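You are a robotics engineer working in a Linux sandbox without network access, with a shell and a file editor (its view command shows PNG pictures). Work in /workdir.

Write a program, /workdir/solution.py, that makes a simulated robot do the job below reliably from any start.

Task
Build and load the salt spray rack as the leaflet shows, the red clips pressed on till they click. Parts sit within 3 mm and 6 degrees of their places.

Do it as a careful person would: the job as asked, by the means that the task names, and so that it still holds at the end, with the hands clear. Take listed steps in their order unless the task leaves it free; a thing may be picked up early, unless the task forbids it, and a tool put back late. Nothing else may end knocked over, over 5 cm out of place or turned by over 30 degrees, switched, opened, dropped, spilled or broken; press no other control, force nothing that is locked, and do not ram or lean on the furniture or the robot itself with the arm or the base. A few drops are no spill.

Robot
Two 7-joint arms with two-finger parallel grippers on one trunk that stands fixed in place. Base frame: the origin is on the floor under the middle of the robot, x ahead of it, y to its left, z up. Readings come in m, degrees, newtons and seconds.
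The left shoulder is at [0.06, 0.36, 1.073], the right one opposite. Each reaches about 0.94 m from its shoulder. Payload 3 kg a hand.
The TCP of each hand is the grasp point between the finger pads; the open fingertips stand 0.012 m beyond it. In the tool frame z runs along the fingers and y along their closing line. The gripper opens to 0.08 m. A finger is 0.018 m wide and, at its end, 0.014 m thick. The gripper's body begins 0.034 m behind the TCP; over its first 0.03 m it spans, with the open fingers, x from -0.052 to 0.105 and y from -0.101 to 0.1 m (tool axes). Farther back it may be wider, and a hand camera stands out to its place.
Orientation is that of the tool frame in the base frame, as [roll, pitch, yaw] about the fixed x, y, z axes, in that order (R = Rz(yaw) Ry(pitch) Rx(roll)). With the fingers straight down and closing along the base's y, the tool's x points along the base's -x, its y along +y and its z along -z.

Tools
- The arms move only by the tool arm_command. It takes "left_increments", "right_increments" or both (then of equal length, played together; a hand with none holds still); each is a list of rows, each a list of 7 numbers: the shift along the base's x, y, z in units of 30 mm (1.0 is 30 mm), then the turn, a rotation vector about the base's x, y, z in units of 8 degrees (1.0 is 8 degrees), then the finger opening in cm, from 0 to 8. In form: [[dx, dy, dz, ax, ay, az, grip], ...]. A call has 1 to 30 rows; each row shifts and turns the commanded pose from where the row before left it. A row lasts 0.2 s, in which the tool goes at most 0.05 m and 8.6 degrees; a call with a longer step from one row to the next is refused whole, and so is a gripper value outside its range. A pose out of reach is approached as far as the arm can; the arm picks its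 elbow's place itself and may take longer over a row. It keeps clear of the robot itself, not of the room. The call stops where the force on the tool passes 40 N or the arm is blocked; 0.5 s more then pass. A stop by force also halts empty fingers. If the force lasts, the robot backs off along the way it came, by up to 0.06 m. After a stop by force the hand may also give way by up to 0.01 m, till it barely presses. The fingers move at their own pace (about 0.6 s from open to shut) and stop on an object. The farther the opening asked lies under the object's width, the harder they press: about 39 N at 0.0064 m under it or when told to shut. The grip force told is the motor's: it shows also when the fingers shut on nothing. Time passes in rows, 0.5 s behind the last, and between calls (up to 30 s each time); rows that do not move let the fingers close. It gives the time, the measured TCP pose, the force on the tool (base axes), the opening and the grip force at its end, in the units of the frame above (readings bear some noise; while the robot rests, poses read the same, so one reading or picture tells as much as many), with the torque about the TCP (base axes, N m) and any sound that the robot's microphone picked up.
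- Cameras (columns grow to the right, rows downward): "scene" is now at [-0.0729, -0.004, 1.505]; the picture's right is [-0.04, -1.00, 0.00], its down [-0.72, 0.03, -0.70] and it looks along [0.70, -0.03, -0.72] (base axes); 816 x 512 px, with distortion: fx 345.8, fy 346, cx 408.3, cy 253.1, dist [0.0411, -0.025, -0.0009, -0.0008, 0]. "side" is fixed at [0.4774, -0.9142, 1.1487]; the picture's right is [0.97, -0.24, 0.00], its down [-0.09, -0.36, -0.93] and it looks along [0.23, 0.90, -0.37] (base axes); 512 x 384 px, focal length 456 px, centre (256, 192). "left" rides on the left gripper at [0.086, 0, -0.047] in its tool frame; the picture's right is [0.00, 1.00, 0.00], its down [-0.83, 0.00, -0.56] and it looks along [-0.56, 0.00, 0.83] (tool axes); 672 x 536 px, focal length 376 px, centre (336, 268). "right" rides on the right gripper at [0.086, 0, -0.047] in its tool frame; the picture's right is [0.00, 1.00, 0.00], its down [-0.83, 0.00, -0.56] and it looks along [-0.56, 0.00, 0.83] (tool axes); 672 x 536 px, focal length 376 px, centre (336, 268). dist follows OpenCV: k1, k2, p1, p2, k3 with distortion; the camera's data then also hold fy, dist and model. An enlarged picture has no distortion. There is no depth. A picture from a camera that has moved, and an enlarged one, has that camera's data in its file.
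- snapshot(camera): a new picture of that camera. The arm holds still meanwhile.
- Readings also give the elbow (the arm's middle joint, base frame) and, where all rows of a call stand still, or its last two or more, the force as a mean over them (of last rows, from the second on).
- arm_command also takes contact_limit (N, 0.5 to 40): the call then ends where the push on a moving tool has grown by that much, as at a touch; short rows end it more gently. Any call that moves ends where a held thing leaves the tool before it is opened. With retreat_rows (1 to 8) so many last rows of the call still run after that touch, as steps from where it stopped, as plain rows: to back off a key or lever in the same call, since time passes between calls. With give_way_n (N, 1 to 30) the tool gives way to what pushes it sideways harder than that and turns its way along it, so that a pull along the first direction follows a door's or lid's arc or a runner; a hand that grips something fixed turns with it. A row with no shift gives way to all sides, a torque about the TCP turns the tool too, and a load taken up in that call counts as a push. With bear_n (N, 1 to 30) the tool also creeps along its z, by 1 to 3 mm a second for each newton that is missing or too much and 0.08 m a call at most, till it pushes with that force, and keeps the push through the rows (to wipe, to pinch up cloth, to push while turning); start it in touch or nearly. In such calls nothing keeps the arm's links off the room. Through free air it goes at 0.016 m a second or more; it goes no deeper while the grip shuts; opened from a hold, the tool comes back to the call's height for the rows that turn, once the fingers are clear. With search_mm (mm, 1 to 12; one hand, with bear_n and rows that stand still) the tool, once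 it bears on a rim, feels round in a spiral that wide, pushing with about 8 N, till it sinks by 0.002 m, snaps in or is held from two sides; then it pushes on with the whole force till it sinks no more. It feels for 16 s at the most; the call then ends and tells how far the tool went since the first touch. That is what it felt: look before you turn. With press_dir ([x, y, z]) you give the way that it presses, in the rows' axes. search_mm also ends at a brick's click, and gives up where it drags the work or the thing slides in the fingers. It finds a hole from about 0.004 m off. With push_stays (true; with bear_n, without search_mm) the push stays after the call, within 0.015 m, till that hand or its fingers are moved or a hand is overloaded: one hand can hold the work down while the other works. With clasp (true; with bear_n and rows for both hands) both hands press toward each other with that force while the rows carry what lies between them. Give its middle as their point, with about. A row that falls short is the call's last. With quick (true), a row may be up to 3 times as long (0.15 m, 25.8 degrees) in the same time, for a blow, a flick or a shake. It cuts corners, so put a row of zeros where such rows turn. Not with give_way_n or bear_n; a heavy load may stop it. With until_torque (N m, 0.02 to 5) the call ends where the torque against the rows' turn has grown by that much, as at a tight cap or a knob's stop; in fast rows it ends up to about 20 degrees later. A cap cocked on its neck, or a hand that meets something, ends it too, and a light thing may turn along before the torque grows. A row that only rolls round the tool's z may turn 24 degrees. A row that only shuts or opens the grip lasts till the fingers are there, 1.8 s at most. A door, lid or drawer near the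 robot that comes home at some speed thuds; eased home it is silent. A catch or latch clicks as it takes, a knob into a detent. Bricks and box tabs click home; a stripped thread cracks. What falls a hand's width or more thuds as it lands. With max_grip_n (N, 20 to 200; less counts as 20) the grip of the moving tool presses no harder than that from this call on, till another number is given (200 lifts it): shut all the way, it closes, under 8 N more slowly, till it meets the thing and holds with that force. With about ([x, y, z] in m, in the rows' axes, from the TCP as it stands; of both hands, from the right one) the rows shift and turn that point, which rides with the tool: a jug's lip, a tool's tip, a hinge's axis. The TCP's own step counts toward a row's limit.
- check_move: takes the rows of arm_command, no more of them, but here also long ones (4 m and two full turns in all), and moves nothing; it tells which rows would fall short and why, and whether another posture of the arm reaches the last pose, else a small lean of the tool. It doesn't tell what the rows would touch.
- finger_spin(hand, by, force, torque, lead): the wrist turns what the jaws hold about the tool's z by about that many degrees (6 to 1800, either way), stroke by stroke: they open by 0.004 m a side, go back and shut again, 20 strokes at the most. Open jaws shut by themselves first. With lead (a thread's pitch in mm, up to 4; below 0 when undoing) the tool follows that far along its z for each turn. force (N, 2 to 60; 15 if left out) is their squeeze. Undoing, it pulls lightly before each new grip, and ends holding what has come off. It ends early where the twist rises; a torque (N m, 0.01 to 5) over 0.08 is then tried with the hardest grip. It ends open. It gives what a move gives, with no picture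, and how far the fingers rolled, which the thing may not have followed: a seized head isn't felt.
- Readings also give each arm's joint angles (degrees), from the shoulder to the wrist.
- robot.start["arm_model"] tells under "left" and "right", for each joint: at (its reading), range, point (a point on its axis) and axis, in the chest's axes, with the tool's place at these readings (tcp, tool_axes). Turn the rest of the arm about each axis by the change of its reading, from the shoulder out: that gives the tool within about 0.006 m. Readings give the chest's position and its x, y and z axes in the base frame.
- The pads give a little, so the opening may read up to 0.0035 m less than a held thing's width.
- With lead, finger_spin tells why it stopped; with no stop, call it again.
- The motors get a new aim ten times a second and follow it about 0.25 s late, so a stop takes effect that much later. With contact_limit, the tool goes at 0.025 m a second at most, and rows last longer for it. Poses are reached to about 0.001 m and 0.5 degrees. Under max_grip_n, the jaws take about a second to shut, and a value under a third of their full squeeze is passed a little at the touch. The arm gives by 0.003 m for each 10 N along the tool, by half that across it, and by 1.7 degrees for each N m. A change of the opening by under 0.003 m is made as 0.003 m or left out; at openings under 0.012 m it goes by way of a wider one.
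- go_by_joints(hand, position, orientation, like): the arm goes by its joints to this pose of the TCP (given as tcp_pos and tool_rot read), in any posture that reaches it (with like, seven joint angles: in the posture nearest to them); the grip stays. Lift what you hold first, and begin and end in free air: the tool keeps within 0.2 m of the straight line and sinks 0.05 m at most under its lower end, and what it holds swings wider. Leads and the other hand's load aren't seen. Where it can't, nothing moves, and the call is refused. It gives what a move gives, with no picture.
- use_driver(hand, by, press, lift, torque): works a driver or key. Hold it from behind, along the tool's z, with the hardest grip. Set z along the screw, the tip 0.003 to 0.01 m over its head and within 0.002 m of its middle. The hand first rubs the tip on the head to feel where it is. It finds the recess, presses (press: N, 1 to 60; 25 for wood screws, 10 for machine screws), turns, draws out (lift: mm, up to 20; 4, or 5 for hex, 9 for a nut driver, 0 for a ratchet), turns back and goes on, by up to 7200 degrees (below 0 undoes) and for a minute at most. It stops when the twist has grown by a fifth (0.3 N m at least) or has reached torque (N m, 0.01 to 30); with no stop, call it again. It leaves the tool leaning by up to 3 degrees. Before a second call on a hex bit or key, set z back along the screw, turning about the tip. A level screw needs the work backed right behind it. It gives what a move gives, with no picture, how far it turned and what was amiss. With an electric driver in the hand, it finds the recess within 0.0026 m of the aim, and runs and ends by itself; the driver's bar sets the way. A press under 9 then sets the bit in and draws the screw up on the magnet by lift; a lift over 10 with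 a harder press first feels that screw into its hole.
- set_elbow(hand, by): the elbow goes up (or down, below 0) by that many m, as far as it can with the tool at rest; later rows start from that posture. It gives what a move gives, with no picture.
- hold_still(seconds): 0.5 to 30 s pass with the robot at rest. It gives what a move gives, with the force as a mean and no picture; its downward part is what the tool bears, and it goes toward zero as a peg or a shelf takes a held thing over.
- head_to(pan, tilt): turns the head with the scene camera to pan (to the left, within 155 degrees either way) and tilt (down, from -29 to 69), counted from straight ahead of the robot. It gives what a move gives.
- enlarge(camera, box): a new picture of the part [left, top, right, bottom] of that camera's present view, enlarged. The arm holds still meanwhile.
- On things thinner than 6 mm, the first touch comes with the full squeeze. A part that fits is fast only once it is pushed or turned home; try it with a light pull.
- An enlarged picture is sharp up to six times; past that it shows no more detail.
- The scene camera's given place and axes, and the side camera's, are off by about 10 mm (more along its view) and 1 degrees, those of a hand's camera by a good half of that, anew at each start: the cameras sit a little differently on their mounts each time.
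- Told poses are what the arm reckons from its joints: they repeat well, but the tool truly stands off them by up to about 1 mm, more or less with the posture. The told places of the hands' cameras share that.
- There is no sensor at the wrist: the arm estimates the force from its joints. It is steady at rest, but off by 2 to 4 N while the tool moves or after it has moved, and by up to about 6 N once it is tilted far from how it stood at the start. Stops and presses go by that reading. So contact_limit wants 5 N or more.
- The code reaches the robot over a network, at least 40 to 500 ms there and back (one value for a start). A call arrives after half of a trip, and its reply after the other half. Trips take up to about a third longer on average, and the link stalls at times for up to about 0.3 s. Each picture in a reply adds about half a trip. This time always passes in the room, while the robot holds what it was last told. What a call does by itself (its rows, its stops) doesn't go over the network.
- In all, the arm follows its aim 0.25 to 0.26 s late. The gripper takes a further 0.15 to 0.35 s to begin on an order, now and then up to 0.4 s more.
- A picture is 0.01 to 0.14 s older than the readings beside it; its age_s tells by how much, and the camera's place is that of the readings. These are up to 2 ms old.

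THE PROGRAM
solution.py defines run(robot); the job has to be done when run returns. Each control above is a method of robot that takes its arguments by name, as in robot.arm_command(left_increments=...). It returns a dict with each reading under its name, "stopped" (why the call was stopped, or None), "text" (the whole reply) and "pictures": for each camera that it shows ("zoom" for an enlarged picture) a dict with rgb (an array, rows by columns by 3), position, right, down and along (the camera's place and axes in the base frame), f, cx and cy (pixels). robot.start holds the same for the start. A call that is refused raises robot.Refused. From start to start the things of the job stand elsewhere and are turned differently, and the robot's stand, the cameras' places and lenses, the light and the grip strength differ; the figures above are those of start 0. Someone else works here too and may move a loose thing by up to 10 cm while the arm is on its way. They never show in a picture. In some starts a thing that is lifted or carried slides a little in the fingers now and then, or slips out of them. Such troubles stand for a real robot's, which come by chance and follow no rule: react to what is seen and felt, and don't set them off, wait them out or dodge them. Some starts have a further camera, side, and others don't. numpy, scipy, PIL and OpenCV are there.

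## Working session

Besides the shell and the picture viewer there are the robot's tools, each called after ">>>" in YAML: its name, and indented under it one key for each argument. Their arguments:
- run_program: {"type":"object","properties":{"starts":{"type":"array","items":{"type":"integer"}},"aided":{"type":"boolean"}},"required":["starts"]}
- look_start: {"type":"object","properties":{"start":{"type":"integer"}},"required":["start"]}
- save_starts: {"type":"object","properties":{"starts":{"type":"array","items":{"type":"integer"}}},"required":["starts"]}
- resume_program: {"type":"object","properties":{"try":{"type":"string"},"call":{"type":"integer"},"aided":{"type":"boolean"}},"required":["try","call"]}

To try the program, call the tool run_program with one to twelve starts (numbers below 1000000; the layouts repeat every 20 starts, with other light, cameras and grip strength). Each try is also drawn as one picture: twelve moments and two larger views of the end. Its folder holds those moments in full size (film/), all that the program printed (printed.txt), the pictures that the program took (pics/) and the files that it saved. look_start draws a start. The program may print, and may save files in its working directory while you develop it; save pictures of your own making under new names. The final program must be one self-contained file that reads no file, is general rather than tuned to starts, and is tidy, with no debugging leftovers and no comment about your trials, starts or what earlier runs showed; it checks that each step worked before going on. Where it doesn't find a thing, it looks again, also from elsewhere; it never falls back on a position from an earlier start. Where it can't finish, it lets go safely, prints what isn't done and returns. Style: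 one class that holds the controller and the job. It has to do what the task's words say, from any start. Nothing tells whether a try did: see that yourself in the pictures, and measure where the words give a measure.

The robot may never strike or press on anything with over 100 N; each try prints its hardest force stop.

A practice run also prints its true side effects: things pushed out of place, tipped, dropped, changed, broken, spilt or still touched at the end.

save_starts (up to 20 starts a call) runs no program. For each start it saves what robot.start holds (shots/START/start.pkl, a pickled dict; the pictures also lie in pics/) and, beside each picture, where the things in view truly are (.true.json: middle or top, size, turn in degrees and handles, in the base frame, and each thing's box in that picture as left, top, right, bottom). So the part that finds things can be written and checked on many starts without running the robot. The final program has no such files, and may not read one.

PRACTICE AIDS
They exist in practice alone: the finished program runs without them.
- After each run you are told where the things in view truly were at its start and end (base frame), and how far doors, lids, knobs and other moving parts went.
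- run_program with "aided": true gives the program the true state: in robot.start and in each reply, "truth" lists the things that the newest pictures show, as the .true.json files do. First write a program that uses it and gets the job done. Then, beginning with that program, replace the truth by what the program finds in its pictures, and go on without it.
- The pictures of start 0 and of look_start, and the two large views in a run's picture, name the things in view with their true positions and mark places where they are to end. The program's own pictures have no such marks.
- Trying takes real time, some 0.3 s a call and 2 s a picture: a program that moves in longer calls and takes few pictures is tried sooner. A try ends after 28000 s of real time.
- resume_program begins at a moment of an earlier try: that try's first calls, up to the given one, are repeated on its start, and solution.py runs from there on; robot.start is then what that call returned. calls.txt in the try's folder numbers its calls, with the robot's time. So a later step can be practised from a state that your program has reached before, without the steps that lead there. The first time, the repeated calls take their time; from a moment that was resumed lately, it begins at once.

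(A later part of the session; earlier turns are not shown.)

```bash
cd /workdir; cat src/k_robot.py | sed -n 1,480p
```

```text
# ---------------------------------------------------------------------------------------------
# The controller and the job
# ---------------------------------------------------------------------------------------------

BENCH_HEIGHT = 0.74
SURE, LIKELY = 0.62, 0.52
AT_EASE = turn(Z, -60) @ DOWN
ARM_STIFFNESS = 1500
ROW_UNITS = np.repeat([0.03, 8 * DEG], 3)
BAR_SHIFTS = np.array([1.2 * Y, -1.2 * Y, 2.4 * Y, -2.4 * Y, 1.5 * X, -1.5 * X]) * MM


class Setback(Exception):
    """A move did not work out, and may be tried again."""


class Stuck(Exception):
    """The job cannot go on."""


def raised(where, height, axis=Z):
    return pose(axis * height) @ where


def is_in_place(kind, where, meant):
    middle, spin = (kind.shape.low + kind.shape.high) / 2, between(meant, where)[3:]
    spin = np.cross(spin, meant[:3, 2]) if kind.twins is ROUND else spin
    return norm((carry(where, middle) - carry(meant, middle)) / (1, 1, 1.25)) < 3.6 * MM and norm(spin) < 5 * DEG


def unjammed(thing):
    """A part's pose, set upright if it stands askew in a slot, as it would take its board along."""
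    askew = np.cos(15 * DEG) < abs(thing.pose[2, 2]) < np.cos(3 * DEG)
    return levelled(thing.kind, thing.pose) if askew and any(thing.kind is k for k, _, _ in HOMES) else thing.pose


def is_easy(move):
    return move is not None and move.cost < 45


def frees(drag):
    """Whether a part can be taken after a drag."""
    return drag is not None and drag.cost < OUT_OF_GRASP


class RackBuilder:
    def __init__(self, robot):
        self.robot, self.state = robot, robot.start
        chest = pose(self.state["chest position"], np.array(self.state["chest axes"]).T)
        self.arms = {hand: make_arm(self.state["arm_model"][hand], chest) for hand in HANDS}
        self.sizes = {name: np.array(p["rgb"].shape[1::-1]) for name, p in self.state["pictures"].items()}
        self.focals = {name: p["f"] for name, p in self.state["pictures"].items()}
        self.lenses, self.offsets = {}, {hand: np.zeros(6) for hand in HANDS}
        self.jaws = {hand: WIDE_OPEN for hand in HANDS}
        self.things, self.base, self.bench, self.homes = [], None, BENCH_HEIGHT, {}
        self.held, self.working, self.sounds = None, None, ""
        self.last_seen, self.mirages, self.snags, self.troubles = {}, [], [], []

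    # -- Readings and motion --------------------------------------------------------------------

    def told(self, hand):
        axes = Rotation.from_euler("xyz", self.state[hand + "_tool_rot"], degrees=True).as_matrix()
        return pose(self.state[hand + "_tcp_pos"], axes)

    def tool(self, hand):
        """The tool's pose, in agreement with the last picture of its camera."""
        return nudged(self.told(hand), self.offsets[hand])

    def joints(self, hand):
        return np.array(self.state[hand + "_joint angles"]) * DEG

    def opening(self, hand):
        return self.state[hand + "_opening"]

    def force(self, hand):
        return np.array(self.state[hand + "_wrist_force"])

    def drive(self, hand, tools, openings=None, **options):
        """Takes a hand through some poses, one a row. Tells whether nothing stopped it."""
        openings = [self.jaws[hand]] * len(tools) if openings is None else openings
        for first in range(0, len(tools), 30):
            chunk = np.array(tools[first:first + 30])
            steps = between(np.r_[[self.tool(hand)], chunk[:-1]], chunk) / ROW_UNITS
            steps /= np.maximum(1, np.maximum(norm(steps[:, :3]) / 1.6, norm(steps[:, 3:]) / 1.05))[:, None]
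            rows = np.c_[steps, 100 * np.array(openings[first:first + 30])].round(6).tolist()
            self.state = self.robot.arm_command(**{hand + "_increments": rows}, **options)
            self.sounds += str(self.state.get("heard", ""))
            if self.state["stopped"]:
                return False
        return True

    def line(self, start, goal, step):
        """Poses along a straight line, a step apart at most."""
        way = between(start, goal)
        count = int(max(norm(way[:3]) / step, norm(way[3:]) / (7.5 * DEG))) + 1
        return [nudged(start, way * (i + 1) / count) for i in range(count)]

    def slide(self, hand, goal, step, **options):
        return self.drive(hand, self.line(self.tool(hand), goal, step) + [goal], **options)

    def set_jaws(self, hand, opening, **options):
        self.jaws[hand] = opening
        self.drive(hand, [self.tool(hand)], **options)

    def twist_to(self, hand, tools, joints):
        """The turns about the vertical that get a hand to some poses, the way round that its joints go."""
        change = lean_and_twist(tools)[1] - lean_and_twist(self.tool(hand))[1]
        passed = forward(self.arms[hand], np.linspace(self.joints(hand), joints, 10).reshape(-1, 7))[0]
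        twists = np.unwrap(lean_and_twist(passed)[1].reshape(10, -1), axis=0)
        return change + 2 * np.pi * np.round((twists[-1] - twists[0] - change) / (2 * np.pi))

    def hand_points(self, hand, opening):
        """Points of a hand and of what it holds, in its tool frame."""
        points = np.r_[PALM_POINTS, finger_points(self.opening(hand)), finger_points(opening)]
        if self.held and self.held.hand == hand:
            points = np.r_[points, carry(self.held.pose, sparse(self.held.thing.shape.edges.at, 8 * MM))]
        return points

    def others(self, *some):
        """All known things but some, and but the one that is held."""
        return [t for t in self.things if not any(t is s for s in (*some, self.held and self.held.thing))]

    def room(self, *gone):
        return make_room(self.others(*gone), self.base.pose, self.snags)

    def route(self, hand, goal, opening):
        """Poses that lead from over a hand's place to over a goal: clear of all on the bench, within
        the arm's reach, with the wrist bent, and with a held part well inside the bench's edges."""
        arm, start, points = self.arms[hand], self.tool(hand), self.hand_points(hand, opening)
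        heights = np.maximum(widened(height_map(self.others(), self.bench), 25), self.bench + 0.05)
        (lean, twist), end_lean = lean_and_twist(start), lean_and_twist(goal)[0]
        change, = self.twist_to(hand, goal[None], solve_arm(arm, goal[None])[0])
        shift, swing = goal[:3, 3] - start[:3, 3], end_lean - lean
        count = int(max(norm(shift) / 0.03, (abs(change) + norm(swing)) / (8 * DEG))) + 2
        t, routes = np.linspace(0, 1, count + 1)[:, None], []
        for pull, righting in product((0, 0.03, 0.07, 0.12, 0.2, *(-0.04, -0.08, -0.12) * bool(self.held)),
                                      (0, min(norm(swing), 0.8))):
            at = start[:3, 3] + t * shift
            at += pull * (1 - np.abs(2 * t - 1) ** 3) * unit((arm.points[0] - at) * (1, 1, 0))
            route = tool_pose(at, (lean + t * swing) * (1 - 4 * righting * t * (1 - t)), twist + t[:, 0] * change)
            floor = at[:, 2] + 0.02 - headroom(heights, carry(route, points))
            floor = ndimage.maximum_filter1d(np.maximum(floor, at[:, 2]), 3)
            route[:, 2, 3] = (floor - 0.015 * np.abs(np.subtract.outer(*[np.arange(count + 1)] * 2))).max(1)
            joints, strain = solve_arm(arm, route[1:-1])
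            risk = 0.1 + brink(self.base.pose, at[1:]) if self.held else np.ones(count)
            cost = np.isinf(strain).sum() + 0.02 * (joints[:, 5] < 10 * DEG).sum() + 0.001 * righting
            routes.append((cost + norm(np.diff(at, axis=0)) @ risk, route))
        return min(routes, key=lambda r: r[0])[1]

    def miss(self, hand, goal):
        """How far a hand is from a pose; a turn counts by what it does 0.1 m from the pads."""
        return norm(between(self.tool(hand), goal) * (1, 1, 1, 0.1, 0.1, 0.1))

    def cross(self, hand, goal, opening=None):
        """Takes a hand straight up, across, where its fingers go to an opening, and straight down.
        Tells whether the arm has followed."""
        before, after = self.jaws[hand], self.jaws[hand] if opening is None else opening
        route = self.route(hand, goal, after)
        up = self.line(self.tool(hand), route[0], 0.03)
        across = [p for a, b in zip(route, route[1:]) for p in self.line(a, b, 0.04)]
        across += across[-1:] * max(1, 6 * (after != before) - len(across))
        self.jaws[hand] = after
        free = self.drive(hand, up + across, [before] * len(up) + [after] * len(across))
        if free and self.miss(hand, route[-1]) < 0.03 and self.miss(hand, goal) > 3 * MM:
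            free = self.drive(hand, self.line(self.tool(hand), goal, 0.013) + [goal] * 2)
        if not free:
            raise Setback("the hand was stopped on its way")
        self.note("crossed", self.miss(hand, route[-1]), self.miss(hand, goal))
        return self.miss(hand, goal) < 8 * MM

    def travel(self, hand, goal, opening=None):
        """Takes a hand to a goal, with the other one out of the way. An arm that is wound up, or
        does not get there, starts anew from its easiest posture."""
        if self.working != hand:
            self.withdraw(HANDS[hand == "left"])
        if self.working != hand or (np.abs(self.joints(hand)[[2, 4]]) > np.array([75, 115]) * DEG).any():
            self.unwind(hand)
        for _ in range(2):
            if self.cross(hand, goal, opening):
                return
            self.unwind(hand)
        self.snags.append(goal)
        raise Setback("the arm does not get there")

    def withdraw(self, hand):
        self.working, shoulder = hand, self.arms[hand].points[0]
        rest = pose(shoulder + (0.36, 0.25 * shoulder[1], 0)) @ AT_EASE
        if not self.cross(hand, rest):
            self.unwind(hand)
            self.cross(hand, rest)

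    def unwind(self, hand):
        """Brings an arm forward, high over the bench, in its easiest posture."""
        self.working, ready = hand, pose(self.arms[hand].points[0] + (0.57, 0, -0.06)) @ AT_EASE
        rise = ready[2, 3] - self.tool(hand)[2, 3]
        if rise > 0.02 and not self.slide(hand, raised(self.tool(hand), rise), 0.03):
            raise Setback("the hand was stopped on its way up")
        with suppress(self.robot.Refused):
            self.state = self.robot.go_by_joints(
                hand=hand, position=ready[:3, 3].tolist(),
                orientation=Rotation.from_matrix(ready[:3, :3]).as_euler("xyz", degrees=True).tolist(),
                like=(solve_arm(self.arms[hand], ready[None])[0][0] / DEG).tolist())

    # -- Looking --------------------------------------------------------------------------------

    def look(self, hand, points=None):
        """A view through a hand's camera, enlarged on some points if any are given."""
        lens, size = self.lenses[hand], self.sizes[hand]
        frame = np.r_[0, 0, size]
        if points is not None:
            whole = Record(camera=self.tool(hand) @ lens.mount @ lens.pose, f=self.focals[hand], centre=size / 2)
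            pixels = project(whole, points)[0].clip(0, size)
            half = size / 2 * np.clip(((np.ptp(pixels, axis=0) + 90) / size).max(), 0.35, 1)
            middle = np.clip((pixels.min(0) + pixels.max(0)) / 2, half, size - half)
            frame = np.r_[middle - half, middle + half].round().astype(int)
        view = make_view(self.robot.enlarge(camera=hand, box=frame.tolist())["pictures"]["zoom"], lens)
        view.reading = self.told(hand)
        self.offsets[hand] = between(view.reading, view.told @ inverse(lens.mount))
        view.fingers = [Record(shape=FINGER, pose=self.tool(hand) @ p) for p in finger_poses(self.opening(hand))]
        return view

    def viewpoints(self, hand, aim, distance, count, twist_apart=0):
        """Tool poses that show a point from well spread directions, in a handy order."""
        around, slope, roll = np.array(list(product(range(0, 360, 30), (8, 22, 36), range(0, 360, 30)))).T
        around = around + RANDOM.uniform(0, 30)
        eyes = pose(aim) @ turn(Z, around) @ turn(Y, slope) @ turn(Z, roll) @ pose(Z * distance) @ DOWN
        tools = eyes @ inverse(CAMERA)
        joints, cost = solve_arm(self.arms[hand], tools)
        twist = self.twist_to(hand, tools, joints) / DEG
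        cost = cost + (norm(lean_and_twist(tools)[0]) / (35 * DEG)) ** 2 + np.abs(twist) / 150
        heights = widened(height_map(self.others(), self.bench + 0.06), 25)
        cost[headroom(heights, carry(tools, self.hand_points(hand, WIDE_OPEN))) < 0.02] = np.inf
        chosen = []
        while len(chosen) < count and np.isfinite(cost.min()):
            chosen.append(cost.argmin())
            apart = norm(eyes[:, :3, 2] - eyes[chosen[-1], :3, 2]) / DEG
            cost += 8 * np.exp(-(apart / 28) ** 2) + twist_apart * np.exp(-((twist - twist[chosen[-1]]) / 60) ** 2)
        chosen.sort(key=lambda i: twist[i])
        return tools[chosen[::-1] if chosen and abs(twist[chosen[-1]]) < abs(twist[chosen[0]]) else chosen]

    def look_around(self, hand, aim, distance, count, points=None, twist_apart=0):
        views = []
        for tool in self.viewpoints(hand, aim, distance, count, twist_apart):
            try:
                self.travel(hand, tool, None if self.held else WIDE_OPEN)
            except Setback:
                self.recover()
            views.append(self.look(hand, points))
            if self.held:
                views[-1].fingers.append(Record(shape=self.held.thing.shape, pose=self.tool(hand) @ self.held.pose))
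        return views

    def nearer_hand(self, point):
        return min(HANDS, key=lambda hand: norm(self.arms[hand].points[0] - point) - 0.03 * (hand == self.working))

    # -- Finding things -------------------------------------------------------------------------

    def find_mat(self):
        """Roughly where the green mat lies, from the head's camera."""
        for pan in (None, 0, 40, -40):
            if pan is not None:
                self.state = self.robot.head_to(pan=pan, tilt=45)
            picture = self.robot.enlarge(camera="scene", box=[0, 0, *self.sizes["scene"].tolist()])["pictures"]["zoom"]
            view = make_view(picture, make_lens(np.median(picture["rgb"].reshape(-1, 3), 0)))
            pixels = np.argwhere(ndimage.binary_opening(tint(view, "green") > 0.5, iterations=2))[:, ::-1]
            rays = np.c_[(pixels - view.centre) / view.f, np.ones(len(pixels))] @ view.camera[:3, :3].T
            points = view.camera[:3, 3] + rays * (self.bench - view.camera[2, 3]) / rays[:, 2:].clip(max=-0.1)
            if len(points) > 300:
                points = points[norm(points - np.median(points, 0)) < 0.4]
                return np.percentile(points, (1, 99), 0).mean(0)
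        raise Stuck("the mat is not in sight")

    def calibrate(self, hand, aim):
        """Views the base from all round, to learn its pose and how the hand's camera truly sits.
        Returns the base, the views, and the view of the finger pads."""
        for _ in range(3):
            lens = self.lenses[hand] = make_lens(np.full(3, 150.0))
            views = self.look_around(hand, aim, 0.32, 4, twist_apart=6)
            lens.mount = told_mount(views)
            pads = pad_view(views)
            guess = best_guess([clues(v, "grey", [], 4) for v in views], RACK_BASE, aim, self.bench)
            base = Record(kind=RACK_BASE, shape=BASE, pose=guess, seat=None)
            adjust(views, [base], (12, 8, 5, 3, 2, 1.3, 1), [pads])
            if support(views, BASE, base.pose) > 0.62 and support([pads], OPEN_PADS, np.eye(4)) > 0.68:
                plate = carry(base.pose, box((10, 70), 100, (PLATE, PLATE)) * MM)
                lens.grey = np.median(np.concatenate([pick(v.rgb, project(v, plate)[0]) for v in views]), 0)
                return base, views, pads
        raise Stuck("the base is not in sight")

    def side_of(self, hand):
        return carry(self.base.pose, (-0.03, 0.31 if hand == "left" else -0.31, 0))

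    def survey(self):
        """Finds the base, calibrates both cameras on it, and finds all that stands around it."""
        aim, views, pad_views = self.find_mat(), [], []
        self.things = [Record(shape=shape([unseen]), pose=pose(aim), seat=None)
                       for unseen in (box((170, 450), 700, (0, 270)), box(600, 1200, (0, 80)))]
        for hand in HANDS:
            self.base, near, pads = self.calibrate(hand, aim)
            aim, self.bench = self.base.pose[:3, 3], self.base.pose[2, 3]
            views += near + self.look_around(hand, self.side_of(hand), 0.38, 4)
            pad_views.append(pads)
        self.things = [self.base]
        for kind in BOARDS:
            self.find_fixture(kind, views)
        adjust(views, self.things, (5, 3, 2, 1.3, 1), pad_views)
        self.bench = self.base.pose[2, 3]
        self.homes = {board.kind.name: middle_of(board) for board in self.boards()}
        for kind in CLUTTER:
            self.find_fixture(kind, views)
        self.find_parts(PARTS, views)
        for kind in PARTS:
            if self.missing(kind):
                self.search(kind)

    def search(self, kind):
        """Looks for the missing parts of a kind: where one was last seen, then all over the bench."""
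        aims = [self.side_of("left"), self.side_of("right"), self.base.pose[:3, 3]]
        aims = [(aim, 0.34, 4) for aim in (aims if any(kind is k for k in FRAME_PARTS) else aims[1:] + aims[:1])]
        if kind.name in self.last_seen:
            aim = np.r_[self.last_seen.pop(kind.name)[:2], self.bench + 0.02]
            aims = [(aim, 0.27, 3)] + sorted(aims, key=lambda a: norm(a[0] - aim))
        for aim, distance, count in aims:
            views = self.look_around(self.nearer_hand(aim), aim, distance, count)
            self.recheck(views)
            self.find_in_seats(kind, views)
            self.find_parts([k for k in PARTS if k is kind or k.name in self.last_seen], views)
            if not self.missing(kind):
                return

    def recheck(self, views):
        """Checks the boards and the loose parts that some views show, as they may have been pushed."""
        for thing in self.boards() + self.loose():
            others = self.others(thing)
            if sum(len(seen_edges(view, thing.shape, thing.pose, others).at) for view in views) < 130:
                continue
            where, share = fit(views, thing.shape, thing.pose, 3 * MM, others, errors((2, 2, 0.2), (0.1, 0.1, 0.7)))
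            self.note("recheck", thing, views[0], where, share)
            if not thing.kind.fixture:
                if share < 0.42:
                    self.forget(thing, middle_of(thing))
            elif share > 0.6:
                thing.pose = where
            else:
                self.find_board(thing)

    def find_board(self, board):
        views = self.look_around(self.nearer_hand(middle_of(board)), middle_of(board), 0.38, 3)
        self.things = self.others(board)
        self.find_fixture(board.kind, views)
        if self.missing(board.kind):
            self.things.append(board)

    def forget(self, thing, spot):
        self.things = [t for t in self.things if t is not thing]
        self.last_seen[thing.kind.name] = spot

    def doubt(self, thing):
        """Forgets a part, and takes only a sure find for it at the same place again."""
        self.mirages.append(thing)
        self.forget(thing, middle_of(thing))

    def of_kind(self, kind):
        return [t for t in self.things if t.kind is kind]

    def loose(self, kind=None):
        return [t for t in self.others() if t.seat is None and not t.kind.fixture and (kind is None or t.kind is kind)]

    def boards(self):
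        return [board for kind in BOARDS for board in self.of_kind(kind)]

    def seated(self):
        return [t for t in self.things if t.seat is not None]

    def find_fixture(self, kind, views):
        """Searches some views for a board, or for one of the things that stand around."""
        evidence = [clues(v, kind.colour, [t for t in self.things if t.kind.blocks_view], 4) for v in views]
        score, best = 0, None
        for spot in islice(self.hot_spots(evidence, 0.012, 0.1), 9):
            where = best_guess(evidence, kind, spot, self.bench)
            where = fit(views, kind.shape, where, 8 * MM, slack=LEVEL * 0.03 + 1e-4)[0]
            (colour,), (edges,) = likeness(evidence, kind.shape, where[None])
            overlap = (gaps(carry(where, kind.shape.skin), self.things, 0.01) < 5 * MM).mean()
            if colour > 0.1 and overlap < 0.4 and colour + edges > score:
                score, best = colour + edges, where
            if score > kind.sure:
                break
        if score > 0.7 * kind.sure:
            self.add(kind, best)

    def find_in_seats(self, kind, views):
        """Looks whether a missing part has dropped into its seat. A clip is still loose there."""
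        self.measure_rack(views)
        for seat in [seat for k, seat in self.open_seats(chain(*STEPS)) if k is kind]:
            thing = Record(kind=kind, shape=kind.shape, pose=self.base.pose @ seat, seat=None)
            if self.missing(kind) and self.is_clear(kind, seat, None) and self.measure_seated(thing, seat, views):
                self.things.append(thing)
                if kind is not CLIPS and is_in_place(kind, thing.pose, self.base.pose @ seat):
                    thing.seat = seat

    def find_parts(self, kinds, views):
        """Searches some views for the parts of some kinds that are not known yet."""
        views, before = [without(v, self.things) for v in views], len(self.things)
        for kind in kinds:
            doubtful, known = [], len(self.things)
            masks = [t for t in self.things if t.kind.blocks_view]
            for score, where in chain(self.candidates(kind, views, masks),
                                      self.candidates(kind, views, [t for t in masks if t.kind.fixture])):
                doubtful.append((score, where))
                if score > SURE:
                    self.add(kind, where)
            for score, where in sorted(doubtful, key=lambda d: -d[0]):
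                if score > LIKELY and self.missing(kind) and self.is_free(kind, where, self.mirages):
                    self.add(kind, where)
            views = [without(v, self.things[known:]) for v in views]
        self.sort_finishes([t for t in self.things[before:] if t.shape is BOLT], views)

    def sort_finishes(self, bolts, views):
        """Deals the finishes out among some bolts by their colours."""
        kinds, shares = [bolt.kind for bolt in bolts], {}
        for kind in {k.name: k for k in kinds}.values():
            evidence = [clues(v, kind.colour, [], 1) for v in views]
            shares[kind.name] = likeness(evidence, BOLT, np.array([b.pose for b in bolts]))[0]
        if bolts:
            for kind, i in zip(kinds, linear_sum_assignment([-shares[k.name] for k in kinds])[1]):
                bolts[i].kind = kind

    def missing(self, kind):
        return kind.count - len(self.of_kind(kind))

    def is_free(self, kind, where, mirages=()):
        """Whether no known part already fills the room that a new one would take."""
        parts = [t for t in [*self.things, *mirages] if not t.kind.fixture]
        return (gaps(carry(where, kind.shape.skin), parts, 2 * MM) < MM).mean() < 0.3

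    def add(self, kind, where):
        if not kind.fixture:
            where = settled(kind, where, height_map([t for t in self.things if t.kind.fixture], self.bench))
        self.things.append(Record(kind=kind, shape=kind.shape, pose=where, seat=None))

    def hot_spots(self, evidence, step, apart):
        """Yields the places over the bench where the views agree best on a colour, outside known things."""
        cells = np.moveaxis(np.mgrid[-0.33:0.27:step, -0.66:0.66:step, 0.006:0.112:1.4 * step], 0, -1)
        grid = carry(self.base.pose, cells)
        heat = heat_map(evidence, grid)
        while heat.max() > 0.002:
            spot = grid.reshape(-1, 3)[heat.argmax()]
            known = gaps(spot, self.things, 0.01) < 3 * MM and step < 0.01
            heat[norm((grid - spot) * (1, 1, known)) < (0.012 if known else apart)] = 0
            if not known:
                yield spot

    def candidates(self, kind, views, masks):
        """Yields scored poses for a missing part: from the boards' places for it, then from the
        pictures, outside some masking things."""
        if not self.missing(kind):
            return
        evidence, heights = [clues(v, kind.colour, masks, 1) for v in views], height_map(self.others(), self.bench)
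        guesses = [t.pose @ home for k, board, home in HOMES for t in self.things if k is kind and t.shape is board]
        if len(kind.twins) > 4:
            floor = np.moveaxis(np.mgrid[-0.33:0.27:0.003, -0.66:0.66:0.003, 0:0.009:0.008], 0, -1)
            guesses = standing_guesses(evidence, kind.shape, carry(self.base.pose, floor))
        spots = islice(self.hot_spots(evidence, 0.006, 0.022), 14)
        for spot, guess in chain(((g[:3, 3], g) for g in guesses), ((s, None) for s in spots)):
            near = [c for c in evidence
                    if in_frame(c.view, project(c.view, spot)[0]) and norm(c.view.camera[:3, 3] - spot) < 0.55]
            if guess is None:
                guess = best_guess(near, kind, spot, self.bench)
            where, share = polish([c.view for c in near], kind, guess, self.things)
            points = carry(where, kind.shape.edges.at)
            unlikely = len(near) < 2 or headroom(heights, points) > 0.02 or points[:, 2].min() < self.bench - 5 * MM
            if self.is_free(kind, where):
                yield share + min(likeness(near, kind.shape, where[None])[0][0] - 0.4, 0) - 0.15 * unlikely, where
            if not self.missing(kind):
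                return

    # -- Close looks ----------------------------------------------------------------------------
```

```bash
cd /workdir; cat src/k_robot.py | sed -n 480,963p
```

```text
    def confirm(self, hand, thing, least=0.58):
        """Measures a part from the hand over it, and forgets it if too few of its edges show."""
        view, others = self.look(hand, carry(thing.pose, thing.shape.corners)), self.others(thing)
        slack, about, before = errors((2, 2, 0.3), (1, 1, 4)), pose(middle_of(thing)), thing.pose
        where, share = fit([view], thing.shape, before, 3 * MM, others, slack, about)
        rivals = [fit([view], thing.shape, start, 6 * MM, others, slack * (1 + LEVEL), about)
                  for start in (where, *(before @ other for other in thing.kind.lookalikes))]
        fits = [(1.25, where, share)] + [(1, *rival) for rival in rivals if rival[1] > max(share, 0.75)]
        _, where, share = max(fits, key=lambda f: f[0] * merit([view], thing.shape, f[1], others))
        self.note("confirm", thing, view, where, share)
        if share < least:
            self.doubt(thing)
            raise Setback(f"the {thing.kind.name} is not where it was")
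        thing.pose = where
        if distance(thing.shape, before, where) > 0.012:
            raise Setback(f"the {thing.kind.name} does not lie as was planned for")

    def has_lost_hold(self):
        return self.opening(self.held.hand) < self.held.width - 5 * MM

    def measure_held(self, view, *alternatives):
        """Measures how the held part sits between the pads. Tells whether it has slid there. No long
        slide is looked for where just a bolt's thread shows, as each turn of that could pass for its tip."""
        held, others = self.held, self.others()
        if self.has_lost_hold():
            raise Setback(f"the {held.thing.kind.name} slipped out")
        tool, form = self.tool(held.hand), held.thing.shape
        pads, before = tool @ PAD, tool @ held.pose
        fits = [fit([view], form, before, 3 * MM, others, errors((0.5, 0.2, 0.5), (1, 1.2, 1)), pads)]
        fits += [fit([view], form, tool @ other, 4 * MM, others, errors((0.4, 1.5, 0.4), (3, 2, 3)), pads)
                 for other in alternatives]
        where, share = max(fits, key=lambda f: f[1])
        if share < 0.8 and not is_held_by_shank(held):
            where = after_slide(view, held.thing.kind, pads, before, where, others)
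            share = support([view], form, where, others)
        self.note("held", held.thing, view, where, share, before)
        held.pose, held.share = inverse(tool) @ where, share
        view.fingers.append(Record(shape=form, pose=where))
        return distance(form, before, where) > 4 * MM

    def measure_rack(self, views):
        """Measures the base again with the frame on it. Tells whether it is still there."""
        frame = [self.base] + [t for t in self.seated() if any(t.kind is kind for kind in FRAME_PARTS)]
        form, others = assembly(frame, self.base.pose), self.others(*frame)
        where, share = fit(views, form, self.base.pose, 4 * MM, others, errors((1.5, 1.5, 0.5), (0.1, 0.1, 0.1)))
        in_sight = sum(len(seen_edges(view, form, where, others).at) for view in views) > 120
        if in_sight and share < 0.58:
            wider = fit(views, form, where, 9 * MM, others, errors((5, 5, 0.4), (0.1, 0.1, 2)))
            where, share = wider if wider[1] > share + 0.15 else (where, share)
        self.note("base", self.base, views[0], where, share)
        self.move_rack(where)
        return share > 0.5 or not in_sight

    def move_rack(self, where):
        change, self.base.pose = where @ inverse(self.base.pose), where
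        for thing in self.seated():
            thing.pose = change @ thing.pose

    def find_rack(self):
        """Looks for the base from several sides, in case it has been moved."""
        aim = self.base.pose[:3, 3]
        views = self.look_around(self.working, aim, 0.32, 3)
        others = self.others(self.base)
        guess = best_guess([clues(v, "grey", [], 4) for v in views], RACK_BASE, aim, self.bench)
        fits = [fit(views, BASE, start, 8 * MM, others, LEVEL * 0.02 + 1e-4) for start in (self.base.pose, guess)]
        self.move_rack(max(fits, key=lambda f: f[1])[0])

    def hosts(self, kind, seat):
        points = carry(self.base.pose @ seat, kind.shape.edges.at)
        return [t for t in self.seated() if t.kind is kind.host and gaps(points, [t], 0.01).min() < 4 * MM]

    def seat_pose(self, kind, seat):
        """Where a seat truly is: it goes along with the parts that it is in."""
        if seat is None:
            return None
        where, shifts = self.base.pose @ seat, []
        for host in self.hosts(kind, seat):
            meant = self.base.pose @ host.seat
            mouth = carry(inverse(meant) @ where, kind.depth * Z).clip(host.shape.low, host.shape.high)
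            shifts.append((carry(host.pose, mouth) - carry(meant, mouth)) * (1, 1, 0))
        return pose(np.mean(shifts, 0)) @ where if shifts else where

    def measure_seat(self, view, seat):
        """Measures the rack under the held part."""
        if not self.measure_rack([view]):
            self.find_rack()
            raise Setback("the base is not where it was")
        for host in self.hosts(self.held.thing.kind, seat):
            where, share = fit([view], host.shape, host.pose, 2 * MM, self.others(host),
                               errors((0.5, 0.5, 0.2), (0.3, 0.3, 0.3)))
            self.note("host", host, view, where, share)
            if share > 0.5:
                host.pose = where

    def measure_seated(self, thing, seat, views):
        """Measures a part at its seat. Tells whether it shows there."""
        meant, form, others = self.base.pose @ seat, thing.shape, self.others(thing)
        fits = [fit(views, form, thing.pose, 1.4 * MM, others, errors((0.2, 0.2, 0.1), (0.5, 0.5, 0.5))),
                fit(views, form, meant, 2.5 * MM, others, errors((0.3, 0.3, 0.1), (2, 2, 2))),
                fit(views, form, meant, 5 * MM, others, errors((0.7, 0.7, 3), (3, 3, 8))),
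                *(fit(views, form, meant @ perch, 2.5 * MM, others, errors((0.5, 0.5, 0.5), (0.5, 2, 0.5)))
                  for perch in thing.kind.perches)]
        thing.pose, share = max(fits, key=lambda f: f[1] + 0.08 * is_in_place(thing.kind, f[0], meant))
        self.note("sits", thing, views[0], thing.pose, share, meant)
        return share > 0.5

    def verify(self, thing, seat, views):
        """Checks a part at its seat, if need be again from other sides. If it is not in place, it
        counts as loose or as lost."""
        for again in (False, True):
            if again:
                views = self.look_around(self.working, middle_of(thing), 0.25, 3) or views
                self.measure_rack(views)
            shows = self.measure_seated(thing, seat, views)
            if shows and is_in_place(thing.kind, thing.pose, self.base.pose @ seat):
                thing.seat = seat
                return
        thing.seat = None
        if not shows:
            self.forget(thing, thing.pose[:3, 3])

    def note(self, *args):
        pass

    # -- Moving parts ---------------------------------------------------------------------------

    def rise_over(self, thing, tool, opening):
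        """How far a hand at a part has to rise for its fingers to be well over it."""
        top = carry(thing.pose, thing.shape.corners)[:, 2].max()
        return max(0.03, top + 0.015 - carry(tool, finger_points(opening))[:, 2].min())

    def reach_for(self, move):
        """Puts the open fingers round a part as planned."""
        hand, thing = move.hand, move.thing
        grip, rise = inverse(thing.pose) @ move.tool, self.rise_over(thing, move.tool, move.opening)
        self.travel(hand, raised(move.tool, rise), move.opening)
        self.confirm(hand, thing)
        goal = thing.pose @ grip
        self.drive(hand, self.line(self.tool(hand), raised(goal, rise - 8 * MM), 0.01)
                   + self.line(raised(goal, rise - 8 * MM), goal, 4 * MM) + [goal], contact_limit=7)
        if norm(between(self.tool(hand), goal)[:3]) > 2.5 * MM:
            self.forget(thing, thing.pose[:3, 3])
            raise Setback(f"the fingers met something beside the {thing.kind.name}")

    def draw_off(self, hand, thing, opening, axis=Z):
        """Opens the fingers and draws them off a part."""
        self.set_jaws(hand, opening)
        self.slide(hand, raised(self.tool(hand), self.rise_over(thing, self.tool(hand), opening), axis), 0.012)

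    def stroke(self, hand, tool, shift):
        """Presses the shut fingers down at a pose under the hand, and draws them along."""
        self.slide(hand, raised(tool, -3 * MM), 3 * MM, contact_limit=6)
        path = self.line(self.tool(hand), pose(shift) @ self.tool(hand), 6 * MM)
        self.drive(hand, [self.tool(hand)] * 3 + path, bear_n=8, press_dir=[0, 0, -1])
        self.slide(hand, raised(self.tool(hand), 0.04), 0.012)

    def drag(self, move):
        """Draws a part along the bench as planned."""
        self.travel(move.hand, raised(move.tool, 0.04), 0)
        self.confirm(move.hand, move.thing, 0.4)
        self.stroke(move.hand, move.tool, move.stroke)
        self.forget(move.thing, middle_of(move.thing) + move.stroke)

    def put_right(self, board):
        """Draws a board back to where it stood, if it has been pushed well away from there."""
        middle = middle_of(board)
        shift, hand = (self.homes[board.kind.name] - middle) * (1, 1, 0), self.nearer_hand(middle)
        if norm(shift) > 0.03:
            spots, tools = presses(self.arms[hand], self.room(board), board)
            if len(spots):
                tool = tools[np.argmin(100 * norm(spots - middle) + 5 * norm(lean_and_twist(tools)[0]))]
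                self.travel(hand, raised(tool, 0.025), 0)
                self.stroke(hand, tool, shift)
                self.find_board(board)

    def take(self, move):
        """Grips a part as planned and lifts it."""
        hand, thing, kind = move.hand, move.thing, move.thing.kind
        self.reach_for(move)
        self.set_jaws(hand, 0, max_grip_n=kind.squeeze)
        width, start = kind.grips.widths[move.grip], self.tool(hand)
        if not width - 4.5 * MM < self.opening(hand) < width + 3.5 * MM:
            self.set_jaws(hand, move.opening)
            self.forget(thing, thing.pose[:3, 3])
            raise Setback(f"the fingers did not close well on the {kind.name}")
        as_it_lay, pinch = inverse(start) @ thing.pose, kind.twins[move.twin] @ kind.grips.tools[move.grip]
        self.held = Record(hand=hand, thing=thing, seat=move.seat, grip=move.grip, width=width,
                           pose=squared(as_it_lay, pinch, 1), share=0, setbacks=0,
                           origin=Record(tool=start, opening=move.opening))
        free = unjammed(thing) @ inverse(thing.pose) @ start
        low, clear = raised(free, 0.02), raised(free, 0.05)
        path = self.line(start, free, MM) + self.line(free, low, 5 * MM) + self.line(low, clear, 0.015)
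        if not self.drive(hand, path + [clear] * 2):
            raise Setback(f"the {kind.name} did not come up")
        self.measure_held(self.look(hand), *[squared(as_it_lay, pinch, share) for share in (0, 0.5) if move.give])

    def put(self):
        """Puts the held part into its seat, or else down on its way there."""
        held = self.held
        move = plan_putting(self.arms, self.room(), held, self.seat_pose(held.thing.kind, held.seat))
        self.note("put", move)
        if move is None:
            self.put_back()
            raise Setback(f"the {held.thing.kind.name} could go nowhere in that grip")
        (self.insert if move.seated else self.park)(move)

    def put_back(self):
        """Puts the held part down where it was taken."""
        hand, origin = self.held.hand, self.held.origin
        self.travel(hand, raised(origin.tool, 0.03))
        self.slide(hand, origin.tool, 2.5 * MM, contact_limit=6)
        self.let_go(origin.opening)

    def let_go(self, opening, axis=Z):
        hand, thing = self.held.hand, self.held.thing
        thing.pose, self.held = self.tool(hand) @ self.held.pose, None
        self.draw_off(hand, thing, opening, axis)

    def park(self, move):
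        """Puts the held part down on the bench."""
        held, hand = self.held, self.held.hand
        where = move.tool @ held.pose
        self.travel(hand, raised(move.tool, 0.02))
        if self.measure_held(self.look(hand)):
            raise Setback(f"the {held.thing.kind.name} slid in the fingers")
        goal = where @ inverse(held.pose)
        self.slide(hand, goal, 2.5 * MM, contact_limit=6)
        if self.tool(hand)[2, 3] > goal[2, 3] + (6 if held.setbacks < 3 else 25) * MM or self.has_lost_hold():
            raise Setback(f"the {held.thing.kind.name} did not get down to the bench")
        self.let_go(move.opening)
        held.thing.pose = move.goal

    def insert(self, move):
        """Puts the held part into its seat, and checks it there."""
        held, hand, thing, kind = self.held, self.held.hand, self.held.thing, self.held.thing.kind
        relation, axis = inverse(move.goal) @ move.tool @ held.pose, move.goal[:3, 2]
        depth = kind.depth - move.lift
        self.travel(hand, raised(move.tool, depth + HOVER, axis))
        view = self.look(hand)
        if self.measure_held(view) or not is_held_well(held):
            raise Setback(f"the {kind.name} slid in the fingers")
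        self.measure_seat(view, held.seat)
        goal = self.seat_pose(kind, held.seat) @ relation @ inverse(held.pose)
        if not self.slide(hand, raised(goal, depth + 4 * MM, axis), 2 * MM):
            raise Setback(f"the {kind.name} did not get to its seat")
        self.sounds, unloaded = "", self.force(hand)
        if self.work_in(goal, axis, depth) > 4.5 * MM and not self.clicked() or self.has_lost_hold():
            self.slide(hand, raised(self.tool(hand), depth + 0.01, axis), 5 * MM)
            raise Setback(f"the {kind.name} did not go in")
        if kind is CLIPS:
            self.press(hand)
        self.relax(hand, axis, unloaded)
        self.let_go(move.opening, axis)
        if is_held_by_shank(held):
            self.square_head(hand, thing, held.seat)
        if kind is CLIPS and not self.clicked():
            self.press_with_tips(hand, thing)
        view = self.look(hand)
        self.measure_rack([view])
        if kind is CLIPS and self.clicked():
            thing.seat, thing.pose = held.seat, self.base.pose @ held.seat
        else:
            self.verify(thing, held.seat, [view])
            if kind is CLIPS and thing.seat is not None:
                self.troubles.append("a clip is in place, but no click was heard")

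    def sink(self, goal, axis):
        """Lowers the held part along an axis to a goal's level, going along with what guides it
        aside. Returns by how much it stays short."""
        hand, before = self.held.hand, np.inf
        for _ in range(5):
            arrived = self.slide(hand, goal, 2.5 * MM, contact_limit=10)
            short = between(goal, self.tool(hand))[:3] @ axis
            self.note("inserted", short, between(self.tool(hand), goal))
            if arrived or not 1.5 * MM < short < before - 0.7 * MM or self.has_lost_hold():
                break
            goal, before = pose(self.tool(hand)[:3, 3] - short * axis, goal[:3, :3]), short
        return short

    def work_in(self, goal, axis, depth):
        """Gets the held part down into its seat, feeling for the mouth if it lands on the rim.
        Returns by how much it stays short."""
        hand, short = self.held.hand, self.sink(goal, axis)
        if self.held.thing.kind is BARS:
            for shift in BAR_SHIFTS @ self.base.pose[:3, :3].T:
                if short > 4.5 * MM and not self.has_lost_hold():
                    above = raised(goal, short + 3 * MM)
                    self.drive(hand, [raised(self.tool(hand), 3 * MM)] * 2 + [pose(shift) @ above] * 3)
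                    short = self.sink(pose(shift) @ goal, axis)
        elif short > max(depth - 3 * MM, 4.5 * MM) and not self.has_lost_hold():
            self.drive(hand, [self.tool(hand)] * 2, bear_n=9, search_mm=6 if self.held.setbacks else 4,
                       press_dir=(-axis).tolist())
            short = between(goal, self.tool(hand))[:3] @ axis
            self.note("inserted", short, between(self.tool(hand), goal))
        return short

    def square_head(self, hand, bolt, seat):
        """Turns the head of a bolt in its hole square to the rack, by closing the fingers on it."""
        bolt.pose, kind = self.seat_pose(bolt.kind, seat), bolt.kind
        options = rate(self.arms[hand], self.room(bolt), kind, kind.grips, kind.gives[:1], bolt.pose[None], 5 * MM)
        if move := cheapest(options, np.where(kind.grips.widths[options.grip] < HEAD_WIDTH * MM, np.inf, 0)):
            self.travel(hand, raised(move.tool, 0.03), move.opening)
            shows = self.measure_seated(bolt, seat, [self.look(hand)])
            if shows and self.slide(hand, move.tool, 4 * MM, contact_limit=7):
                self.set_jaws(hand, 0, max_grip_n=GENTLE_GRIP)
            self.draw_off(hand, bolt, move.opening)

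    def relax(self, hand, axis, unloaded):
        """Takes back what a hand still pushes along an axis."""
        push = (self.force(hand) - unloaded) @ axis
        if push > 4:
            self.slide(hand, raised(self.tool(hand), (push - 2) / ARM_STIFFNESS, axis), 4 * MM)

    def clicked(self):
        return "snap" in self.sounds or "click" in self.sounds

    def press(self, hand):
        """Presses straight down, harder each time, till there is a click."""
        for step, limit in ((2 * MM, dict(contact_limit=30)), (2 * MM, {}), (6 * MM, {})):
            if not self.clicked():
                self.slide(hand, raised(self.tool(hand), -0.04), step, **limit)

    def press_with_tips(self, hand, clip):
        """Presses on the middle of a clip with the shut fingers."""
        self.set_jaws(hand, 0)
        start, tips = self.tool(hand), carry(self.tool(hand), finger_points(0))
        tip = tips[tips[:, 2] < tips[:, 2].min() + MM].mean(0)
        self.slide(hand, pose(carry(clip.pose, (CLIP.high[2] + 3 * MM) * Z) - tip) @ start, 5 * MM)
        self.press(hand)
        self.slide(hand, raised(start, 0.02), 0.01)

    def recover(self):
        """Notes where the working hand has failed, lifts it, and gives up a part that it has lost."""
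        spot = self.tool(self.working)
        self.snags.append(spot)
        self.slide(self.working, raised(spot, 0.03), 0.01)
        if self.held and self.has_lost_hold():
            thing, self.held = self.held.thing, None
            self.forget(thing, spot[:3, 3])
        elif self.held:
            self.held.setbacks += 1

    # -- The job --------------------------------------------------------------------------------

    def open_seats(self, step):
        return [(kind, seat) for kind, seat in step if not any(t.seat is seat for t in self.things)]

    def plan(self, thing, seat, gone=()):
        """The way to take a part for a seat, or just to put it aside, were some things gone; or None."""
        move = plan_taking(self.arms, self.room(thing, *gone), thing, self.seat_pose(thing.kind, seat))
        return move and Record(seat=seat, act=self.take, **vars(move))

    def plan_aside(self, things):
        """An easy move that puts one of some parts aside, or None."""
        return next(filter(is_easy, (self.plan(thing, None) for thing in things)), None)

    def plan_easing(self, thing, seat):
        """For a part that is hard to take: a move that drags it to a better place, or that puts aside
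        a neighbour which is in the way of taking or dragging it; or None."""
        points = carry(thing.pose, thing.shape.edges.at)
        apart = [(gaps(points, [t], 0.12).min(), t) for t in self.loose() if t is not thing]
        neighbours = [t for gap, t in sorted(apart, key=lambda a: a[0]) if gap < 0.12]
        if neighbours and is_easy(self.plan(thing, seat, neighbours)):
            culprits = [t for t in neighbours if is_easy(self.plan(thing, seat, [t]))]
            if move := self.plan_aside(culprits or neighbours[:2]):
                return move
        move = plan_dragging(self.arms, self.room(thing), thing)
        if neighbours and not frees(move) and frees(plan_dragging(self.arms, self.room(thing, *neighbours), thing)):
            if aside := self.plan_aside(neighbours[:2]):
                return aside
        return move and Record(act=self.drag, **vars(move))

    def handiest(self, wishes):
        """The best move toward one of some wishes, each a part and its seat; or None."""
        best = None
        for thing, seat in wishes:
            if best and best.cost < 2 * REGRIP_COST and best.seat is not seat:
                break
            best = min(filter(None, (best, self.plan(thing, seat))), key=lambda move: move.cost, default=None)
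        if is_easy(best):
            return best
        for thing, seat in [(best.thing, best.seat)] if best else {id(wish[0]): wish for wish in wishes[::-1]}.values():
            move = self.plan_easing(thing, seat)
            if move and (not best or move.act != self.drag or self.is_worth_dragging(move)):
                return move
        return best

    def is_worth_dragging(self, move):
        thing = move.thing
        return thing.kind.twins is not ROUND and move.cost + 5 < taking_cost(self.arms, self.room(thing), thing)

    def is_on_base(self, thing):
        points = carry(inverse(self.base.pose) @ thing.pose, thing.shape.edges.at)
        return (np.abs(points[:, :2]) < BASE.high[:2]).all(1).any()

    def is_clear(self, kind, seat, thing):
        """Whether no loose part but one lies in or over a seat."""
        points = carry(self.base.pose @ seat, kind.shape.skin) + np.array([0, kind.depth + 0.01])[:, None, None] * Z
        return gaps(points, [t for t in self.loose() if t is not thing], 0.01).min() > 2 * MM

    def next_move(self, seats):
        """A move for a part that lies on the base, else for the handiest part for some seats; or None."""
        wishes = [(t, seat) for kind, seat in seats for t in self.loose(kind) if self.is_clear(kind, seat, t)]
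        for thing in filter(self.is_on_base, self.loose()):
            own = sorted((wish for wish in wishes if wish[0] is thing),
                         key=lambda wish: norm((self.base.pose @ wish[1] - thing.pose)[:3, 3]))
            if move := self.handiest(own or [(thing, None)]):
                return move
        return self.handiest(wishes)

    def wants(self, step, kind):
        return any(kind is k for k, _ in self.open_seats(step))

    def choose(self, step):
        """Finds the parts for a step, and those that have strayed, and plans the next move if one is
        needed. Parts that cannot be taken as they seem to lie are sought anew."""
        for _ in range(3):
            for kind in PARTS * 2:
                lacking = self.wants(step, kind) and not self.loose(kind)
                if self.missing(kind) and (lacking or kind.name in self.last_seen):
                    self.search(kind)
            seats = self.open_seats(step)
            move = self.next_move(seats)
            if move or not seats:
                return move
            for thing in self.loose():
                if self.wants(step, thing.kind):
                    self.doubt(thing)
        raise Stuck(f"no {seats[0][0].name} can be found and taken")

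    def do_step(self, step):
        """Fills the seats of one of the leaflet's steps."""
        self.snags = []
        for _ in range(4 * len(step) + 14):
            if not self.open_seats(step):
                return
            try:
                if not self.held and (move := self.choose(step)):
                    self.note("take", move)
                    move.act(move)
                if self.held:
                    self.put()
            except (Setback, self.robot.Refused) as setback:
                self.note("setback", setback)
                self.recover()
        if self.open_seats(step):
            raise Stuck(f"a {self.open_seats(step)[0][0].name} does not go into its place")

    def inspect(self):
        """Looks the loaded rack over. Tells whether all its load is still in place."""
        middle = carry(self.base.pose, 0.05 * Z)
        views = self.look_around(self.nearer_hand(middle), middle, 0.3, 3)
        self.measure_rack(views)
        for thing in self.seated():
            if not any(thing.kind is kind for kind in FRAME_PARTS):
                self.verify(thing, thing.seat, views)
        return not any(map(self.open_seats, STEPS))

    def build(self):
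        self.survey()
        for _ in range(3):
            for step in STEPS:
                self.do_step(step)
            for board in self.boards():
                self.put_right(board)
            if self.inspect():
                return
        raise Stuck("the parts do not stay in their places")

    def finish(self):
        """Puts down what is still held, and takes the hands away."""
        with suppress(Setback, self.robot.Refused):
            if self.held:
                self.put_back()
        for hand in sorted(HANDS, key=lambda hand: hand != self.working):
            with suppress(Setback, self.robot.Refused):
                self.withdraw(hand)

    def report(self):
        undone = [kind.name for step in STEPS for kind, _ in self.open_seats(step)]
        print("Not in place: " + ", ".join(undone) if undone else "All parts are in place.")
        for trouble in self.troubles:
            print("Trouble:", trouble)
```

```bash
cd /workdir; grep -n "def levelled" -A16 src/*.py; grep -n "HOMES" -B1 -A6 src/g_kinds.py src/b_shapes.py | head -60; grep -n "PANEL\b\|CHEEK\b" src/b_shapes.py; cat dev/t78.py; ./dev/w.sh 043_start190 250 300 2>/dev/null | head -40
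```

```text
src/f_search.py:133:def levelled(kind, where):
src/f_search.py-134-    """A part's pose, tipped into the nearest of the ways it can lie, on the same ground."""
src/f_search.py-135-    ups = (kind.rests[:, None] @ kind.twins)[..., 2, :3].reshape(-1, 3) @ where[:3, :3].T
src/f_search.py-136-    up, middle = ups[ups[:, 2].argmax()], carry(where, (kind.shape.low + kind.shape.high) / 2)
src/f_search.py-137-    tipped = pose(middle) @ turn(unit(np.cross(up, Z)), np.arccos(min(up[2], 1)) / DEG) @ pose(-middle) @ where
src/f_search.py-138-    return pose(Z * (lowest(kind.shape, where) - lowest(kind.shape, tipped))) @ tipped
src/f_search.py-139-
src/f_search.py-140-
src/f_search.py-141-def polish(views, kind, guess, others):
src/f_search.py-142-    """Fits a part from a guess, and from the poses that it is easily mistaken for. Returns the
src/f_search.py-143-    best pose and its support."""
src/f_search.py-144-    first = fit(views, kind.shape, guess, 3 * MM, others)
src/f_search.py-145-    starts = [levelled(kind, first[0]), *(first[0] @ other for other in kind.lookalikes)]
src/f_search.py-146-    fits = [first] + [fit(views, kind.shape, s, 3 * MM, others) for s in starts if norm(between(s, first[0])) > 0.004]
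src/f_search.py-147-    return max(fits, key=lambda f: merit(views, kind.shape, f[0], others))
src/f_search.py-148-
src/f_search.py-149-
src/g_kinds.py-120-# Where the boards keep their parts.
src/g_kinds.py:121:HOMES = [(CHEEKS, FRAME_BOARD, at_mm(-65, y, 8)) for y in (20, 85)] + [(PANELS, SPECIMEN_BOARD, at_mm(35, -68, 8))]
55:CHEEK = shape([box(90, 8, (0, 63)),
69:PANEL = shape([box(2, 50, (0, 70))])
from ck import *
run=rundir('043_start190')
for n in (255,268):
    v,d,things,fits=getview(run,n); p=fits[0][2]; b=fromck('043_start190',259); brd=b.of_kind(KINDS['specimen board'])[0]
    print(n,np.round(np.r_[between(brd.pose@HOMES[-1][2],p)[:3]*1000],1),np.round(p[:3,:3],3).tolist(),np.arccos(abs(p[2,2]))/DEG)
    t=Record(kind=PANELS,pose=p); q=unjammed(t); print('  ',np.round(between(p,q)[:3]*1000,1),np.round(between(p,q)[3:]/DEG,1))
```

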